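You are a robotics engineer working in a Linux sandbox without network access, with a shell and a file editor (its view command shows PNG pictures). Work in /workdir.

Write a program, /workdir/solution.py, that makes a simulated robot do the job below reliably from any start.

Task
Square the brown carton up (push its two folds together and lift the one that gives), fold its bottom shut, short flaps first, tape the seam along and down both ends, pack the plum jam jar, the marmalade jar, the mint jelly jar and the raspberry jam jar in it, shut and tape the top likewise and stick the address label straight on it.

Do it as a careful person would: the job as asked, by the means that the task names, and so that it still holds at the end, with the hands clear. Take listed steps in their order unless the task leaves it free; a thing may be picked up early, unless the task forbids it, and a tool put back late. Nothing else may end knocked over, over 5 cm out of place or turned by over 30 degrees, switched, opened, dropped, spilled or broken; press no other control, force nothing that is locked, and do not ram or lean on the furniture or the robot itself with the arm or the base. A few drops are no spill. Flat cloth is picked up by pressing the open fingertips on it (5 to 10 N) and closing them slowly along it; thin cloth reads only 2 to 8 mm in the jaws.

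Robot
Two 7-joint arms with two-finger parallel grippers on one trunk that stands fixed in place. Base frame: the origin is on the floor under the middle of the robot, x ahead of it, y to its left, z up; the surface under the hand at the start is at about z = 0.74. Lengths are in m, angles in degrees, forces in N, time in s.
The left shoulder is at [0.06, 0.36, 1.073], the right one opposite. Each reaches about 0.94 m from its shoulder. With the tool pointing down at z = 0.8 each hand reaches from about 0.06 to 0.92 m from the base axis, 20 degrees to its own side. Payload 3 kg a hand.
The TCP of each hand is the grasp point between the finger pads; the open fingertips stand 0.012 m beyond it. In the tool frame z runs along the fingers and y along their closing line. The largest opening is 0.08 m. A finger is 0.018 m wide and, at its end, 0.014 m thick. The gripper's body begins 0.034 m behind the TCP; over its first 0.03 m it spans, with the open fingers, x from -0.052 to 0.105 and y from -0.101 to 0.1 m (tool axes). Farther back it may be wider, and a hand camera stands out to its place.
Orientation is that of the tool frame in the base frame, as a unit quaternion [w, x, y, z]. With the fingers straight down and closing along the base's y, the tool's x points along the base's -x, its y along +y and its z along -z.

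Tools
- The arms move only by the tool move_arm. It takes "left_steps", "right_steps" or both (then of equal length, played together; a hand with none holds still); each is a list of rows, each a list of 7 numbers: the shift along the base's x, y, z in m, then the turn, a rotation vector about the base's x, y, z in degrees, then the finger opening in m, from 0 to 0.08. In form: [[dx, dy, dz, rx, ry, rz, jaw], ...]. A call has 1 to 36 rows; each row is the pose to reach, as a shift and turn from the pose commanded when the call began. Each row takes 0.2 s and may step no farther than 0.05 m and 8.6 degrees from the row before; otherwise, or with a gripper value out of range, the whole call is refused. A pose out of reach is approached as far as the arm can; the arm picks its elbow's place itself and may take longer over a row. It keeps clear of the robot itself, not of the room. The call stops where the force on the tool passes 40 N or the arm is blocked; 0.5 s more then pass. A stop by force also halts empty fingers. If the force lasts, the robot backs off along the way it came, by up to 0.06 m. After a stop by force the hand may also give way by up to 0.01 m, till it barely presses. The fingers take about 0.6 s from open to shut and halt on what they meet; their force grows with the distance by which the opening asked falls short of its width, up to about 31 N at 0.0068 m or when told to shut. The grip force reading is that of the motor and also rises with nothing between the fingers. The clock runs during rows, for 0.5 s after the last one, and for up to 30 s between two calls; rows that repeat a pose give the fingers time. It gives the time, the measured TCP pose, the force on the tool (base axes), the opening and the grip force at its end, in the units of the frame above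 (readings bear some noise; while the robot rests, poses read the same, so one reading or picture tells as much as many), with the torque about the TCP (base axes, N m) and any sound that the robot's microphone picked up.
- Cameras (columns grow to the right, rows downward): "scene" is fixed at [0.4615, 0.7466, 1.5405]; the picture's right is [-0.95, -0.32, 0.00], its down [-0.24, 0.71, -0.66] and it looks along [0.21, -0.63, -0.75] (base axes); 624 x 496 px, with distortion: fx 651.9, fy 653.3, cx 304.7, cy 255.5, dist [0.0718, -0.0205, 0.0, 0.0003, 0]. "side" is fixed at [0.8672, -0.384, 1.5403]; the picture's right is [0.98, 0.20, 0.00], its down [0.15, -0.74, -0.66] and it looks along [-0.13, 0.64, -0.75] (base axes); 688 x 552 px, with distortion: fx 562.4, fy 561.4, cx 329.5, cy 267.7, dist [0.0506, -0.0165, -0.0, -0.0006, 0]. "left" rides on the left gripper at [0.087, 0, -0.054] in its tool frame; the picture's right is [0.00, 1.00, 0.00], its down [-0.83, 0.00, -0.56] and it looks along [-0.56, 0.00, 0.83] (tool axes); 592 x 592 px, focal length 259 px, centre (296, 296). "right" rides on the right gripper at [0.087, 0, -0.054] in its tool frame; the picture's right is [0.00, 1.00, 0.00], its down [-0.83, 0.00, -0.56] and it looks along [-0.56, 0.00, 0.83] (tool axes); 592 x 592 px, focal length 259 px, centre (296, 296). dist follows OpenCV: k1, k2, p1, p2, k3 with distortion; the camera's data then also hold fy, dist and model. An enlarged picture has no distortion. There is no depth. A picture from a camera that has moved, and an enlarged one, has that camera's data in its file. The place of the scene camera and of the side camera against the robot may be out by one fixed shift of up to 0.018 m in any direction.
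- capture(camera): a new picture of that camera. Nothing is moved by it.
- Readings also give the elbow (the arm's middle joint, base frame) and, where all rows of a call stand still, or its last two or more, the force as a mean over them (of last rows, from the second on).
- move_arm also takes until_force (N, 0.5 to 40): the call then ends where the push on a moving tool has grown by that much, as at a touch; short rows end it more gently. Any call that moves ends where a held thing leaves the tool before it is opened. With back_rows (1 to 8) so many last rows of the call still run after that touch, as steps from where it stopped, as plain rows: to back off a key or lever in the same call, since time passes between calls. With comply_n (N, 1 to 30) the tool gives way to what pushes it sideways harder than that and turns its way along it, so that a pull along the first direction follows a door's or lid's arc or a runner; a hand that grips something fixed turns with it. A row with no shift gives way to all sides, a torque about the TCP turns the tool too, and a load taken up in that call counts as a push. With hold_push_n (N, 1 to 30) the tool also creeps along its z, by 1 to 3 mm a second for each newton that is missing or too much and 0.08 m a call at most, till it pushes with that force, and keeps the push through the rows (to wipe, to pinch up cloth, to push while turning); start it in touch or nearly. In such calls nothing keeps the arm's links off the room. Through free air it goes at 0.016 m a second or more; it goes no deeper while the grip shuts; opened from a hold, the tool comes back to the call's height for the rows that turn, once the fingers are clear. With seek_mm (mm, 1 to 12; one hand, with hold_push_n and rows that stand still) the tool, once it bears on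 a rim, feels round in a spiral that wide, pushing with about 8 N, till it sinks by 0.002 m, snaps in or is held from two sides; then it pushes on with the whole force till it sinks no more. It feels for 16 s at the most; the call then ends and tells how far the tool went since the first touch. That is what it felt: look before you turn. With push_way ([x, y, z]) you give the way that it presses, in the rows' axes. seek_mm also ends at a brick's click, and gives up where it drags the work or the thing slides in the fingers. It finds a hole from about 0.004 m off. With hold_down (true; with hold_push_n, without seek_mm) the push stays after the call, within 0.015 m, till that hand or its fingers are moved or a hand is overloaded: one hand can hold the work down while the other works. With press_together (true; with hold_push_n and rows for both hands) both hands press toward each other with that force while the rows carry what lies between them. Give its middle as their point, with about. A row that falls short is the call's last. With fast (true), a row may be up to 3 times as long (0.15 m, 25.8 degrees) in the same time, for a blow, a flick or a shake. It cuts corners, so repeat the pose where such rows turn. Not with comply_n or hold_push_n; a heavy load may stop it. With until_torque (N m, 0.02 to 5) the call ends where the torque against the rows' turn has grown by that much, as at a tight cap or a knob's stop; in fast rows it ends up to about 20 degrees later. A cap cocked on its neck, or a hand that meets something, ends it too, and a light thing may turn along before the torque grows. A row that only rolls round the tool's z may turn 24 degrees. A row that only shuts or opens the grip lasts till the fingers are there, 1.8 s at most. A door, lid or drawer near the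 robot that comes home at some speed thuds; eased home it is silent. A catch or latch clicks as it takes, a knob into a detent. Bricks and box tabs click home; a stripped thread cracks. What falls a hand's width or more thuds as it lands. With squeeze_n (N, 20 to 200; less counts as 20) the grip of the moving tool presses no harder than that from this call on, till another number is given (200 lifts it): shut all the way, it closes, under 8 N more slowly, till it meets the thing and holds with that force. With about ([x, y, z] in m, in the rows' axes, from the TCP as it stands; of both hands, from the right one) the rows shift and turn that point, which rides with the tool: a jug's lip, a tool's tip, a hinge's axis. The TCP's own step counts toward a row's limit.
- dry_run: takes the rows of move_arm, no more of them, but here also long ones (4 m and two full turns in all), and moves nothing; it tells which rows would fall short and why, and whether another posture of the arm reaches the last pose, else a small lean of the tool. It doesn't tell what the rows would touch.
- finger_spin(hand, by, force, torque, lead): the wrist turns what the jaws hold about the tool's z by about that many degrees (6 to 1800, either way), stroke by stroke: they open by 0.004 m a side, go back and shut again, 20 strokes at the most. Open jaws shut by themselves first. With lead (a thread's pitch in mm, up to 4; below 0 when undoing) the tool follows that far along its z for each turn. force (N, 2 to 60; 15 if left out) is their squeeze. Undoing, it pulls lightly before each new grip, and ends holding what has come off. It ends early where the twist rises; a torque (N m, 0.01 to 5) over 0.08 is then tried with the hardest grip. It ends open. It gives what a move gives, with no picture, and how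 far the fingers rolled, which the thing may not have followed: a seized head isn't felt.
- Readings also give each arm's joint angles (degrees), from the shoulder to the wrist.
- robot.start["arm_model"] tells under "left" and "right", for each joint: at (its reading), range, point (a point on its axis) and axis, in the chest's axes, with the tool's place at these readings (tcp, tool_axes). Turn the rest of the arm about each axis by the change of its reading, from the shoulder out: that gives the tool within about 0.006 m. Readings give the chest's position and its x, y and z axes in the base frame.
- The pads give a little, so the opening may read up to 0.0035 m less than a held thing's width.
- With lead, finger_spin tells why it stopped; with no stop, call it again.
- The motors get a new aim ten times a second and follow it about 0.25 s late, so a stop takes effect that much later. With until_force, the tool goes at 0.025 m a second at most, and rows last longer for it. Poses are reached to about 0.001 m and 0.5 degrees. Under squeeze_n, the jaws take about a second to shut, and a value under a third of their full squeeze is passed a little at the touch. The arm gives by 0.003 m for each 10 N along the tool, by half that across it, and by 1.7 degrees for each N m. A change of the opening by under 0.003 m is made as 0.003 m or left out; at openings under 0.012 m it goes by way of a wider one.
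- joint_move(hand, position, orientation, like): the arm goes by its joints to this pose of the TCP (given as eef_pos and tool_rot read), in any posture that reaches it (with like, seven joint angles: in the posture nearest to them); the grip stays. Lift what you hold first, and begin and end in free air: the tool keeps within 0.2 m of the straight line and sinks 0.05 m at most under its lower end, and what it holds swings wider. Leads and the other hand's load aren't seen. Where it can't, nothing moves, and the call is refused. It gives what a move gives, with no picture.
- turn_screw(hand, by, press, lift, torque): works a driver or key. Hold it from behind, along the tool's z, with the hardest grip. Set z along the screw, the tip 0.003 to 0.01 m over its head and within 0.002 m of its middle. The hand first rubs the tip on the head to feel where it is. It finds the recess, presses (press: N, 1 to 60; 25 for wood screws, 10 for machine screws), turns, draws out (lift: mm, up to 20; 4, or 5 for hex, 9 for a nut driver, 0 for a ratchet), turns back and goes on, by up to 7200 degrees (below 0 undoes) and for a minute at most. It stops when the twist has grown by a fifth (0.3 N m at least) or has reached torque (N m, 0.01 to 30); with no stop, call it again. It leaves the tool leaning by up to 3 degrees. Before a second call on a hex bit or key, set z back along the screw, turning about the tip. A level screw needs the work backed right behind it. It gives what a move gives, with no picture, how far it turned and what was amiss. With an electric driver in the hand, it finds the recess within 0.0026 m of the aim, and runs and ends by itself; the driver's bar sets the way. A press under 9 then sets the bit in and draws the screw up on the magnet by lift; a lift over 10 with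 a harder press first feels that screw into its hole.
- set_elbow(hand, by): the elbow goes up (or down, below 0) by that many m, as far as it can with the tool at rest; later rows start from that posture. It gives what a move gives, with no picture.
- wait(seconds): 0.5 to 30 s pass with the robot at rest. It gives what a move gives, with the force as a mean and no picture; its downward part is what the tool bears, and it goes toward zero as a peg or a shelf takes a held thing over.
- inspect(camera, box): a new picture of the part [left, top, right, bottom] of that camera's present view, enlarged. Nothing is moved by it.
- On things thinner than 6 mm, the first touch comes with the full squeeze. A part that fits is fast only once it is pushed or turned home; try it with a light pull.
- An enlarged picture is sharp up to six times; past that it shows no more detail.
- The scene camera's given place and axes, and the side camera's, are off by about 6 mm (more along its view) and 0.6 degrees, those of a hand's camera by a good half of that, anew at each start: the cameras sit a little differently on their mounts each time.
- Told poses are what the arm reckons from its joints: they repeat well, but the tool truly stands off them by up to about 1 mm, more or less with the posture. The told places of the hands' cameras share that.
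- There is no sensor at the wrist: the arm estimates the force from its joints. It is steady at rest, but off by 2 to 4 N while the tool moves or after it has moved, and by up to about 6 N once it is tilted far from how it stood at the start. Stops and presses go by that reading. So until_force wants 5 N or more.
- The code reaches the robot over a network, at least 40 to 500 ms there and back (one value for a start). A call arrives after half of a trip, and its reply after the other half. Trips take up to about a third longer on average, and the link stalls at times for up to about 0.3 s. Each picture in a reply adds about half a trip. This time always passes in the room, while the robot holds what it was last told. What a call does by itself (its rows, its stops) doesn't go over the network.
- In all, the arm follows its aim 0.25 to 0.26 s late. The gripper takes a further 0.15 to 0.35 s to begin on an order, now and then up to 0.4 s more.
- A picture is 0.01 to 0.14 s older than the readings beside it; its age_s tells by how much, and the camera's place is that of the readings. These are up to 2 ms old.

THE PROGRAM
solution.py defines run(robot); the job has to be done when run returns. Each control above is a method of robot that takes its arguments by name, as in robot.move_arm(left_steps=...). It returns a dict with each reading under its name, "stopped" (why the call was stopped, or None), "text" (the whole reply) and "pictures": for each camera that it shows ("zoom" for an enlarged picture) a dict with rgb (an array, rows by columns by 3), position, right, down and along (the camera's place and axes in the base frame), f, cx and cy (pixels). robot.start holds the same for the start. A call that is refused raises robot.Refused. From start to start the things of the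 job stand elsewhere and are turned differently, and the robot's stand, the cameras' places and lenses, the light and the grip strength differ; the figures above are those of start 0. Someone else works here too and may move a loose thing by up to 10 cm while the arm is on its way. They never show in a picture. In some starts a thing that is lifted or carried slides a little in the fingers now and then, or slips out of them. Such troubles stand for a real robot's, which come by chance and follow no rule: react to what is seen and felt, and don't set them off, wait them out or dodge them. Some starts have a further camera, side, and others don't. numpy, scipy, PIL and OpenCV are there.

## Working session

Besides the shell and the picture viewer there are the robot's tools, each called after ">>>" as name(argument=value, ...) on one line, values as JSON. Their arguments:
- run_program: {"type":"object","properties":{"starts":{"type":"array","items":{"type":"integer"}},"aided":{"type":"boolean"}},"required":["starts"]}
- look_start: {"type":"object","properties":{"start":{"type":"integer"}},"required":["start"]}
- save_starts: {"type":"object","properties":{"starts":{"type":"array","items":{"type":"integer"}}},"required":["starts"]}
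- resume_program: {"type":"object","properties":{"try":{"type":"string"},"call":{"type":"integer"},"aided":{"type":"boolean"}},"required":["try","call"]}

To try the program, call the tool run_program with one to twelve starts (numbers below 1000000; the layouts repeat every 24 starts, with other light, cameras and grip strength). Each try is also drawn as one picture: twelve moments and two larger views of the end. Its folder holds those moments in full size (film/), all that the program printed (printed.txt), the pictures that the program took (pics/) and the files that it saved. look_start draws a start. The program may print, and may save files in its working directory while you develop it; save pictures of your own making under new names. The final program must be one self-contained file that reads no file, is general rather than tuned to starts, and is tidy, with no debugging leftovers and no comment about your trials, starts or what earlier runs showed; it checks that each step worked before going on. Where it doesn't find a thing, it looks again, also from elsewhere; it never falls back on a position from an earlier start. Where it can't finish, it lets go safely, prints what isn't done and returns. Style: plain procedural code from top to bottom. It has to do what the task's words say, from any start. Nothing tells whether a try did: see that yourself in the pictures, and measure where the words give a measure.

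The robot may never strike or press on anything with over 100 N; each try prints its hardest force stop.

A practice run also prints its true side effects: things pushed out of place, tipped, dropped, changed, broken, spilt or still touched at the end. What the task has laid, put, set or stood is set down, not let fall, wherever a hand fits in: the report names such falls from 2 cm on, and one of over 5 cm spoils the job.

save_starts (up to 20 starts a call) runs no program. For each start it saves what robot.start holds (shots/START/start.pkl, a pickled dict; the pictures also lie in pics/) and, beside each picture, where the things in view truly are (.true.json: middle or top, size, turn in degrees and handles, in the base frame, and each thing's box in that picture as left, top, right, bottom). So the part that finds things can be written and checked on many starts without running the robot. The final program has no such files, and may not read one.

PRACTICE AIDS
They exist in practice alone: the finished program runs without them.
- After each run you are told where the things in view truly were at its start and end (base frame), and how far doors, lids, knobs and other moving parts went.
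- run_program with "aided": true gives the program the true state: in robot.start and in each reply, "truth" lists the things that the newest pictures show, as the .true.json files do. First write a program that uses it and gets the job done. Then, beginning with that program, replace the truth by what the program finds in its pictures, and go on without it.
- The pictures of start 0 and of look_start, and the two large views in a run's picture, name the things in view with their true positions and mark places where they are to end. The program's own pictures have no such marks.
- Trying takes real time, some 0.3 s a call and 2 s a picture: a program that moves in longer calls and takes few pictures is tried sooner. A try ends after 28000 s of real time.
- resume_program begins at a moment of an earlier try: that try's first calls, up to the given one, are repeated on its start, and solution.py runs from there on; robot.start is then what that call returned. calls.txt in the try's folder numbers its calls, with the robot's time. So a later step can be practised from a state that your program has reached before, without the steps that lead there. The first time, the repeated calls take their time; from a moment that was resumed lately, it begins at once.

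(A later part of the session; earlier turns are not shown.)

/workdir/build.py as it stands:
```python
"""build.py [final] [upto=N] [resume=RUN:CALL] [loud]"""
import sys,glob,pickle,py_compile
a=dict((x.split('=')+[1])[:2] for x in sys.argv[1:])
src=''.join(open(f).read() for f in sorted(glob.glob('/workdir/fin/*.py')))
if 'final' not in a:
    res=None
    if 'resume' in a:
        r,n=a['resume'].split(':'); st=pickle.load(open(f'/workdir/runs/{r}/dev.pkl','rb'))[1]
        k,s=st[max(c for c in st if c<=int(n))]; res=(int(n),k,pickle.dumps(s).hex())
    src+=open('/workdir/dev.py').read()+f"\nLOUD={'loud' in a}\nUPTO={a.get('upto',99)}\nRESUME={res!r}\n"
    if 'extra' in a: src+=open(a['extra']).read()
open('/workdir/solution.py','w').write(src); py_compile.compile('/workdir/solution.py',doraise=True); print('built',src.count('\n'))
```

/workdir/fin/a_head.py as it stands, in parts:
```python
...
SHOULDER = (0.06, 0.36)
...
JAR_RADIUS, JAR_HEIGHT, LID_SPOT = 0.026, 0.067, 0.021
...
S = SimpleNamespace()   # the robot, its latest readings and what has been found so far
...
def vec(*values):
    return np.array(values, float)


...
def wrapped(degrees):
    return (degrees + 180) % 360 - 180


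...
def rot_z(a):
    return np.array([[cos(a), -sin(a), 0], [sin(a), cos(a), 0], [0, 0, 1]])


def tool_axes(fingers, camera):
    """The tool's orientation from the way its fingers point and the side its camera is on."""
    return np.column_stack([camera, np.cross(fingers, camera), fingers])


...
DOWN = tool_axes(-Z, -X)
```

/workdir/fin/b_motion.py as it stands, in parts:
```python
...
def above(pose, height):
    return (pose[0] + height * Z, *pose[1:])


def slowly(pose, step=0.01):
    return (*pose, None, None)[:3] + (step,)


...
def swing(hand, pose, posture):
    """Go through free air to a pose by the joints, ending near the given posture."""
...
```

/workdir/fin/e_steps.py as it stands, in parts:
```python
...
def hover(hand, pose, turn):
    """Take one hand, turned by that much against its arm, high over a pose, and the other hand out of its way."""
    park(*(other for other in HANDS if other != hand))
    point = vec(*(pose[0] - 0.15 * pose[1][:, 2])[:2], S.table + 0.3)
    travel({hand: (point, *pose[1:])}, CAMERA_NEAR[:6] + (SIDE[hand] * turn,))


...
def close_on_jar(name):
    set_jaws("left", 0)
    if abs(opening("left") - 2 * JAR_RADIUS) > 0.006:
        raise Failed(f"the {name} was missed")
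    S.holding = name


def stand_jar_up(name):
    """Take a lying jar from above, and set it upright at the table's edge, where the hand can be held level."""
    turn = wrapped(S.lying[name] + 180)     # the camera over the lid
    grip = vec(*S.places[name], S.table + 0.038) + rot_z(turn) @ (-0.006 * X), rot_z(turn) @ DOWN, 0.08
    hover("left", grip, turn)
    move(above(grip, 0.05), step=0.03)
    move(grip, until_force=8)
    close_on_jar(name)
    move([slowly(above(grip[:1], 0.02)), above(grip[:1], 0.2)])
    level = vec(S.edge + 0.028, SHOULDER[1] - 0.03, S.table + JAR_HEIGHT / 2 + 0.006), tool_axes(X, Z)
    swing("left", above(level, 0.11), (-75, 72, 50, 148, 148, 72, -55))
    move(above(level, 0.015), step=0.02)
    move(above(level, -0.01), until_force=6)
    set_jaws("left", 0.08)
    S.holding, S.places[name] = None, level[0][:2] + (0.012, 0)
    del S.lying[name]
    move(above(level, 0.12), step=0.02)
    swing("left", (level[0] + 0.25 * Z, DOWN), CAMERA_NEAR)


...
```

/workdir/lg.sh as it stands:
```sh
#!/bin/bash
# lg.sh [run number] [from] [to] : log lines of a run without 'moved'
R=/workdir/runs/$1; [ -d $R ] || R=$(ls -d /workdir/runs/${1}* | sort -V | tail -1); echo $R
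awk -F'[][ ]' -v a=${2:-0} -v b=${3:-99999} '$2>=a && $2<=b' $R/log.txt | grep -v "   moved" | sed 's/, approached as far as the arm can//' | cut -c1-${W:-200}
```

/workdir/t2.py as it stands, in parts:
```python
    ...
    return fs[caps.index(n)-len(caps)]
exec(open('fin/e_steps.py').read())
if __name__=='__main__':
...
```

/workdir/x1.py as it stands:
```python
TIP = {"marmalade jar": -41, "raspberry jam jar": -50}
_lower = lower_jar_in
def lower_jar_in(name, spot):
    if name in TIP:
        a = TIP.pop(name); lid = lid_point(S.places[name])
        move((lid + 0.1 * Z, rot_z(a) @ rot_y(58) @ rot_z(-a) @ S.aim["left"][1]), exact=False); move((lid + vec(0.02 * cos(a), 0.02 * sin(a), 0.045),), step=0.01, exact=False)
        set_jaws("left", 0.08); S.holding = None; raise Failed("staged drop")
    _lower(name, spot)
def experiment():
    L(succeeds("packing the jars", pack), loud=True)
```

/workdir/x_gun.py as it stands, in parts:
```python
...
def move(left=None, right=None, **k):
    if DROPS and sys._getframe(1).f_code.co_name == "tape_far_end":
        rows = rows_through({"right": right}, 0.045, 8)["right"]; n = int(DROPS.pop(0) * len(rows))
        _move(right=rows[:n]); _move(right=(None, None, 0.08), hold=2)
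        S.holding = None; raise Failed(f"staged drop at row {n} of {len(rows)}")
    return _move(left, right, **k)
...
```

View /workdir/v/a.png

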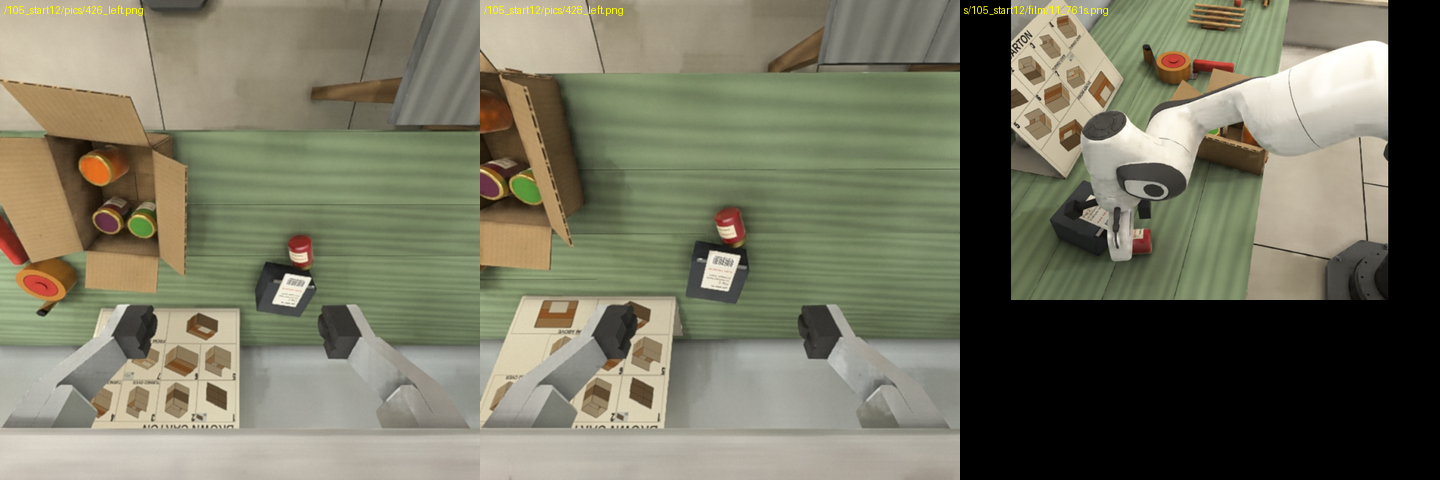

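```bash
cd /workdir; W=250 ./lg.sh 105 316 324
```

```text
/workdir/runs/105_start12
[316 631s] hover:1258 r[ 0.454 -0.461  1.1  ] F[ 2  1 -2] w0.0800
[317 635s] hover:1260 l[0.798 0.386 1.04 ] F[-1 -1  0] w0.0800 q[  -8   38    9   68   -6   74 -160]
[318 640s] hover:1260 l[0.799 0.386 1.04 ] F[-1 -1  0] w0.0800
[319 641s] stand_jar_up:1566 l[0.799 0.386 0.829] F[-1 -1  0] w0.0800
[320 644s] stand_jar_up:1567 l[0.799 0.386 0.827] F[-1  0  0] w0.0800 stopped in row 1 (left hand): the force on the tool changed by as much as was asked; the commanded pose now lies on the row's line, as far along as the tool got
[321 645s] close_on_jar:1555 l[0.799 0.386 0.827] F[0 0 1] w0.0000 g30
[322 647s] let_go:1740 r[ 0.454 -0.461  1.1  ] F[ 2  1 -1] w0.0800
[323 648s] let_go:1741 r[ 0.454 -0.461  1.14 ] F[ 2  0 -1] w0.0800
[324 649s] let_go:1740 l[0.799 0.385 0.827] F[0 0 1] w0.0300
```

```bash
cd /workdir; python3 - <<'E'
p='fin/e_steps.py'; s=open(p).read()
old=s[s.index('    turn = wrapped(S.lying[name] + 180)'):s.index('    swing("left", above(level, 0.11)')]
new='''    place, axis = vec(*S.places[name], S.table + 0.038), rot_z(S.lying[name]) @ X
    along = 0.012 * np.sign((place - S.places["label"])[:2] @ axis[:2])     # toward the end that is clear of the feeder
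    turn = wrapped(S.lying[name] + 180)     # the camera over the lid
    grip = place + along * axis, rot_z(turn) @ DOWN, 0.074
    hover("left", grip, turn)
    move(above(grip, 0.06), step=0.03, hold=1)
    move(grip, until_force=8)
    close_on_jar(name)
    move([slowly(above(grip[:1], 0.02)), above(grip[:1], 0.2)])
    level = vec(S.edge + 0.028, SHOULDER[1] - 0.03, S.table + JAR_HEIGHT / 2 + along), tool_axes(X, Z)
'''
s=s.replace(old,new); open(p,'w').write(s)
E
sed -i 's/^TIP = .*/TIP = {}/; s/^    L(succeeds/    global ATTEMPTS; ATTEMPTS = 1\n    L(succeeds/' x1.py; python3 build.py resume=105_start12:300 extra=x1.py
```

```text
built 1906
```

>>> resume_program(try="105_start12", call=300, aided=true)

```text
start 12: the program ran to its end; ended at 652 s after 21 calls; force stops 0; side effects: jp berry is still touched; picture: runs/106_start12/film.png
truly, at the start (base frame, m): brown carton middle [0.692, 0.126, 0.742], turned -83.0 degrees; plum jam jar middle [0.614, 0.334, 0.773], turned -90.0 degrees; brown carton inside top [0.65, 0.121, 0.813], turned -83.0 degrees; marmalade jar middle [0.614, 0.409, 0.773], turned -84.0 degrees; mint jelly jar middle [0.692, 0.286, 0.773], turned -104.0 degrees; raspberry jam jar middle [0.73, 0.366, 0.773], turned -75.0 degrees; address label middle [0.865, 0.36, 0.815], turned -103.0 degrees; brown carton back wall middle [0.709, -0.013, 0.751], turned to 178.0 degrees (shut 90.0, open 0.0); brown carton back bottom flap middle [0.626, -0.023, 0.751], turned to 0.0 degrees (shut 90.0, open 0.0); brown carton right wall middle [0.713, -0.043, 0.744], turned to 2.0 degrees (shut 90.0, open 0.0); brown carton right bottom flap middle [0.633, -0.053, 0.744], turned to -0.0 degrees (shut 90.0,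 open 0.0); brown carton back top flap middle [0.792, -0.003, 0.751], turned to 0.0 degrees (shut 90.0, open 0.0); brown carton right top flap middle [0.792, -0.033, 0.744], turned to -0.0 degrees (shut 90.0, open 0.0); pressing block middle [0.28, 0.64, 0.758], turned 0.0 degrees; brown carton front bottom flap middle [0.609, 0.116, 0.742], turned to 0.0 degrees (shut 90.0, open 0.0); brown carton left wall middle [0.688, 0.156, 0.748], turned to 2.0 degrees (shut 90.0, open 0.0)
truly, at the end (base frame, m): brown carton middle [0.647, 0.104, 0.79], turned -9.0 degrees; plum jam jar middle [0.681, -0.006, 0.781], turned -89.0 degrees; brown carton inside top [0.636, 0.033, 0.748], turned -9.0 degrees; marmalade jar middle [0.586, 0.011, 0.781], turned -65.0 degrees; mint jelly jar middle [0.691, 0.056, 0.781], turned -81.0 degrees; raspberry jam jar middle [0.789, 0.382, 0.964], turned -73.0 degrees; address label middle [0.865, 0.36, 0.815], turned -103.0 degrees; label feeder middle [0.898, 0.353, 0.777], turned -103.0 degrees; brown carton front top flap middle [0.651, 0.131, 0.86], turned to -51.3 degrees (shut 90.0, open 0.0); brown carton right top flap middle [0.77, 0.013, 0.853], turned to -58.9 degrees (shut 90.0, open 0.0); brown carton right wall middle [0.739, 0.016, 0.79], turned to 87.3 degrees (shut 90.0, open 0.0); brown carton front bottom flap middle [0.641, 0.069, 0.742], turned to 90.2 degrees (shut 90.0, open 0.0); brown carton right bottom flap middle [0.704, 0.021, 0.746], turned to 89.9 degrees (shut 90.0, open 0.0); brown carton left top flap middle [0.509, 0.052, 0.855], turned to -54.2 degrees (shut 90.0, open 0.0)
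truly, parts that move: brown carton back wall turns from 90 (shut) to 0 (open) degrees: 178 at the start, 92.7 to 178 on the way, 92.7 at the end; brown carton back bottom flap turns from 90 (shut) to 0 (open) degrees: 0 at the start, 0 to 90.2 on the way, 90.2 at the end; brown carton right wall turns from 90 (shut) to 0 (open) degrees: 2 at the start, 2 to 87.3 on the way, 87.3 at the end; brown carton right bottom flap turns from 90 (shut) to 0 (open) degrees: -0 at the start, -0 to 89.9 on the way, 89.9 at the end; brown carton back top flap turns from 90 (shut) to 0 (open) degrees: 0 at the start, -50.7 to 0 on the way, -50.7 at the end; brown carton right top flap turns from 90 (shut) to 0 (open) degrees: -0 at the start, -58.9 to -0 on the way, -58.9 at the end; brown carton front bottom flap turns from 90 (shut) to 0 (open) degrees: 0 at the start, 0 to 90.2 on the way, 90.2 at the end; brown carton left wall turns from 90 (shut) to 0 (open) degrees: 2 at the start, 2 to 87.3 on the way, 87.3 at the end
[313 632s] LYING raspberry jam jar [ 0.793  0.384 20.   ] ([0.789, 0.383, 0.765], -74.0, 91)
[321 652s] REFUSED joint_move it found no way there; nothing moved
Trouble while packing the jars: the left arm cannot change its posture: it found no way there; nothing moved.
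[321 652s] False
[321 652s] END
```

```bash
cd /workdir && wc -l fin/*.py && cat x1.py
```

```text
   99 fin/a_head.py
  164 fin/b_motion.py
  272 fin/c_vision.py
  191 fin/d_find.py
  994 fin/e_steps.py
   80 fin/f_run.py
 1800 total
TIP = {}
_lower = lower_jar_in
def lower_jar_in(name, spot):
    if name in TIP:
        a = TIP.pop(name); lid = lid_point(S.places[name])
        move((lid + 0.1 * Z, rot_z(a) @ rot_y(58) @ rot_z(-a) @ S.aim["left"][1]), exact=False); move((lid + vec(0.02 * cos(a), 0.02 * sin(a), 0.045),), step=0.01, exact=False)
        set_jaws("left", 0.08); S.holding = None; raise Failed("staged drop")
    _lower(name, spot)
def experiment():
    global ATTEMPTS; ATTEMPTS = 1
    L(succeeds("packing the jars", pack), loud=True)
```

```bash
cd /workdir && cat fin/a_head.py fin/b_motion.py
```

```text
"""Square up, shut, tape, pack and label the brown carton with two arms and their hand cameras."""
from types import SimpleNamespace

import cv2
import numpy as np
from scipy.spatial.transform import Rotation

HANDS = ("left", "right")
SIDE = {"left": 1, "right": -1}
SHOULDER = (0.06, 0.36)
JARS = ("plum jam jar", "marmalade jar", "mint jelly jar", "raspberry jam jar")

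# Sizes of the things, in m.
LONG, SHORT, CARD = 0.200, 0.140, 0.003     # the carton's inner length and width, the card's thickness
WALL, FLAP = 0.096, 0.071                   # the walls' height, the flaps' length
INSET, FLAP_GAP = 0.0035, 0.003             # set-back of the short flaps' creases and of all flaps' sides
CARTON_FLOOR = 0.0075                       # the height of the shut bottom's inner face
FLAT_ANGLE = 2.7                            # degrees between the walls of the flat carton
JAR_RADIUS, JAR_HEIGHT, LID_SPOT = 0.026, 0.067, 0.021
LABEL_LENGTH, LABEL_WIDTH, FEEDER_HEIGHT = 0.100, 0.060, 0.075

# The tape gun as it lies, from the middle of its roll: x toward the roller, z from the table.
ROLL_RADIUS, HUB_RADIUS, ROLL_MIDDLE, ROLL_TOP = 0.053, 0.036, 0.034, 0.058
HANDLE_ENDS, HANDLE_SIDES, HANDLE_TOP = (-0.186, -0.062), (-0.0375, -0.017), 0.045
GUN_GRIP, ROLLER = (-0.0725, -0.027, 0.029), (0.107, -0.061, 0.029)
GUN_PLATE = np.array([(-0.075, 0.015), (0.032, 0.015), (0.111, -0.057), (0.106, -0.064), (-0.073, -0.043)])
GUN_LIES = {"flat": (0, 0), "upside down": (180, 0), "on its belly": (90, 7.4), "on its back": (-90, 21)}  # roll, pitch
GUN_TILT = -18      # the hand's lean on the handle at which the tail bears on the camera, so that the gun cannot droop

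# Colours under white light: the ranges of log(R/G), of log(B/G) and of log brightness against the picture's, and a tolerance.
ANY = (-9, 9)
COLOURS = {
    "card": ((0.19, 0.19), (-0.33, -0.33), ANY, 0.105),
    "table": ((-0.14, -0.14), (-0.23, -0.23), ANY, 0.105),
    "gold": ((0.10, 0.16), (-0.52, -0.44), ANY, 0.17),
    "red": ((0.95, 1.05), (-0.12, -0.12), ANY, 0.27),
    "roll": ((0.35, 0.38), (-0.75, -0.58), ANY, 0.16),
    "paper": ((0.0, 0.0), (-0.04, -0.04), (0.1, 9), 0.105),
    "feeder": ((-0.04, -0.04), (0.06, 0.06), (-9, -0.45), 0.15),
    "plum jam jar": ((0.53, 0.66), (0.23, 0.36), ANY, 0.22),
    "marmalade jar": ((0.61, 0.69), (-1.3, -0.78), ANY, 0.18),
    "mint jelly jar": ((-0.52, -0.47), (-0.82, -0.74), ANY, 0.24),
    "raspberry jam jar": ((1.05, 1.28), (0.04, 0.15), ANY, 0.25),
    "plum jam jar's glass": ((0.26, 0.5), (0.07, 0.24), ANY, 0.12),
    "marmalade jar's glass": ((0.54, 0.66), (-0.9, -0.48), ANY, 0.12),
    "mint jelly jar's glass": ((-0.45, -0.28), (-0.75, -0.4), ANY, 0.09),
    "raspberry jam jar's glass": ((0.65, 1.0), (-0.1, 0.06), ANY, 0.14),
}

S = SimpleNamespace()   # the robot, its latest readings and what has been found so far


class Failed(Exception):
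    """A step could not be done."""


# ---------------------------------------------------------------- geometry

def vec(*values):
    return np.array(values, float)


def unit(v):
    return v / np.linalg.norm(v)


def sin(degrees):
    return np.sin(np.radians(degrees))


def cos(degrees):
    return np.cos(np.radians(degrees))


def wrapped(degrees):
    return (degrees + 180) % 360 - 180


def rot_x(a):
    return np.array([[1, 0, 0], [0, cos(a), -sin(a)], [0, sin(a), cos(a)]])


def rot_y(a):
    return np.array([[cos(a), 0, sin(a)], [0, 1, 0], [-sin(a), 0, cos(a)]])


def rot_z(a):
    return np.array([[cos(a), -sin(a), 0], [sin(a), cos(a), 0], [0, 0, 1]])


def tool_axes(fingers, camera):
    """The tool's orientation from the way its fingers point and the side its camera is on."""
    return np.column_stack([camera, np.cross(fingers, camera), fingers])


X, Y, Z = np.eye(3)
DOWN = tool_axes(-Z, -X)


# ---------------------------------------------------------------- moving the arms
# A pose is (position, orientation, opening); a part that is None or left out stays as it is.
# A fourth part gives the length of the steps by which it is approached.

# Arm postures, as joint angles, for a hand that points down with its camera toward the robot, outward or away.
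CAMERA_NEAR = (5, 0, 5, 118, 0, 62, 10)
CAMERA_OUT = (5, 10, 8, 105, 15, 62, -85)
CAMERA_FAR = (20, 25, 10, 100, 0, 50, -140)


def position(hand):
    return np.array(S.reading[hand + "_eef_pos"])


def orientation(hand):
    return Rotation.from_quat(np.roll(S.reading[hand + "_tool_rot"], -1)).as_matrix()


def opening(hand):
    return S.reading[hand + "_width"]


def reset_aim(hand):
    """The arm drops its commanded pose for the measured one after a stop; keep in step with it."""
    S.aim[hand] = (position(hand), orientation(hand), S.aim[hand][2])


def turn_between(a, b):
    return Rotation.from_matrix(b @ a.T).as_rotvec(degrees=True)


def rows_through(targets, step, turn):
    """Per hand, the poses in small steps along straight lines through its targets; the hands keep in time."""
    rows = {hand: [S.aim[hand]] for hand in targets}
    for k in range(max(map(len, targets.values()))):
        legs = {}
        for hand, poses in targets.items():
            old, new = rows[hand][-1], (*poses[min(k, len(poses) - 1)], None, None, None)
            point, axes, jaws, pace = (was if wanted is None else wanted for was, wanted in zip((*old, step), new))
            legs[hand] = (old, point - old[0], turn_between(old[1], axes), jaws, pace)
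        count = int(np.ceil(max(max(np.linalg.norm(shift) / pace, np.linalg.norm(spin) / turn, 1) - 1e-9
                                for _, shift, spin, _, pace in legs.values())))
        for hand, (old, shift, spin, jaws, _) in legs.items():
            for share in np.arange(1, count + 1) / count:
                spun = Rotation.from_rotvec(share * spin, degrees=True).as_matrix()
                rows[hand].append((old[0] + share * shift, spun @ old[1], jaws))
    return {hand: poses[1:] for hand, poses in rows.items()}


def move(left=None, right=None, step=0.045, turn=8, hold=0, exact=True, **options):
    """Take one or both hands to a pose, or through a list of poses; gives the reply.

    step and turn: the most per row. hold: rows to stand still at the end. exact: falling short is a failure.
    """
    targets = {hand: poses if isinstance(poses, list) else [poses]
               for hand, poses in zip(HANDS, (left, right)) if poses is not None}
    rows = {hand: poses + poses[-1:] * hold for hand, poses in rows_through(targets, step, turn).items()}
    while any(rows.values()):
        steps = {hand + "_steps": [[*map(float, p - S.aim[hand][0]), *map(float, turn_between(S.aim[hand][1], r)), float(j)]
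                                   for p, r, j in poses[:36]] for hand, poses in rows.items()}
        S.reading = S.robot.move_arm(**steps, **options)
        for hand, poses in rows.items():
            S.aim[hand], rows[hand] = poses[:36][-1], poses[36:]
        if S.reading["stopped"]:
            for hand in HANDS:
                reset_aim(hand)
            if "until_force" in options and "as was asked" in S.reading["stopped"]:
                break
            if "left the tool" in S.reading["stopped"]:
                S.holding = None
            raise Failed(S.reading["stopped"])
        for hand in rows:
            if hand + " hand out of reach" in S.reading["text"]:
                short = np.linalg.norm(position(hand) - S.aim[hand][0])
                reset_aim(hand)
                if exact and short > 0.015:
                    raise Failed(f"the {hand} hand cannot reach its pose")
    return S.reading


def move_hand(hand, poses, **options):
    return move(**{hand: poses}, **options)


def move_both(poses_of, **options):
    """poses_of(side) gives the poses of the left (1) and of the right (-1) hand."""
    return move(poses_of(1), poses_of(-1), **options)


def set_jaws(hand, width):
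    move_hand(hand, (None, None, width), hold=2)


def shifted(hand, *shift):
    return (S.aim[hand][0] + vec(*shift),)


def above(pose, height):
    return (pose[0] + height * Z, *pose[1:])


def slowly(pose, step=0.01):
    return (*pose, None, None)[:3] + (step,)


def wait(seconds):
    S.reading = S.robot.wait(seconds=seconds)


def swing(hand, pose, posture):
    """Go through free air to a pose by the joints, ending near the given posture."""
    quaternion = np.roll(Rotation.from_matrix(pose[1]).as_quat(), 1)
    try:
        S.reading = S.robot.joint_move(hand=hand, position=pose[0].tolist(), orientation=quaternion.tolist(),
                                       like=list(posture))
    except S.robot.Refused as refusal:
        raise Failed(f"the {hand} arm cannot change its posture: {refusal}") from None
    reset_aim(hand)
    if S.reading["stopped"]:
        raise Failed(S.reading["stopped"])


def travel(poses, posture):
    """Take hands that are in free air to their poses: straight if they are near the posture, else by the joints."""
    for hand, pose in poses.items():
        off = np.abs(np.array(S.reading[hand + "_joint angles"]) - posture)
        if off[:6].max() > 45 or off[6] > 130:
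            swing(hand, pose, posture)
    move(**poses, hold=1, exact=False)


def withdraw(*hands):
    """Lift hands straight up, then out to their own side, clear above everything on the table."""
    lifted, aside = {}, {}
    for hand in hands:
        x, y, z = S.aim[hand][0]
        top = max(z, S.table + 0.36)
        lifted[hand] = (vec(x, y, min(top, z + 0.14)),)
        aside[hand] = (vec(min(x, S.edge + 0.11), SIDE[hand] * max(SIDE[hand] * y, 0.2), top),)
    for poses in (lifted, aside):
        if any(np.linalg.norm(poses[hand][0] - S.aim[hand][0]) > 0.02 for hand in hands):
            move(**poses, exact=False)


def park(*hands):
    withdraw(*hands)
    travel({hand: (vec(S.edge - 0.08, SIDE[hand] * 0.46, S.table + 0.36), DOWN, 0.08) for hand in hands}, CAMERA_NEAR)


def by_tip(point, axes, jaws, edge=0):
    """The pose that puts the fingertips at a point: their middle (0), their camera-side edge (1) or the other edge (-1)."""
    return point - axes @ vec(0.009 * edge, 0, 0.012), axes, jaws


def sideways(side, lean):
    """Pointing down, the camera to the left (1) or right (-1), leaning that way by some degrees."""
    return rot_x(-side * lean) @ rot_z(-side * 90) @ DOWN


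def endways(end, lean):
    """Pointing down, the camera away from the robot (1) or toward it (-1), leaning that way by some degrees."""
    return rot_y(end * lean) @ rot_z(90 + 90 * end) @ DOWN
```

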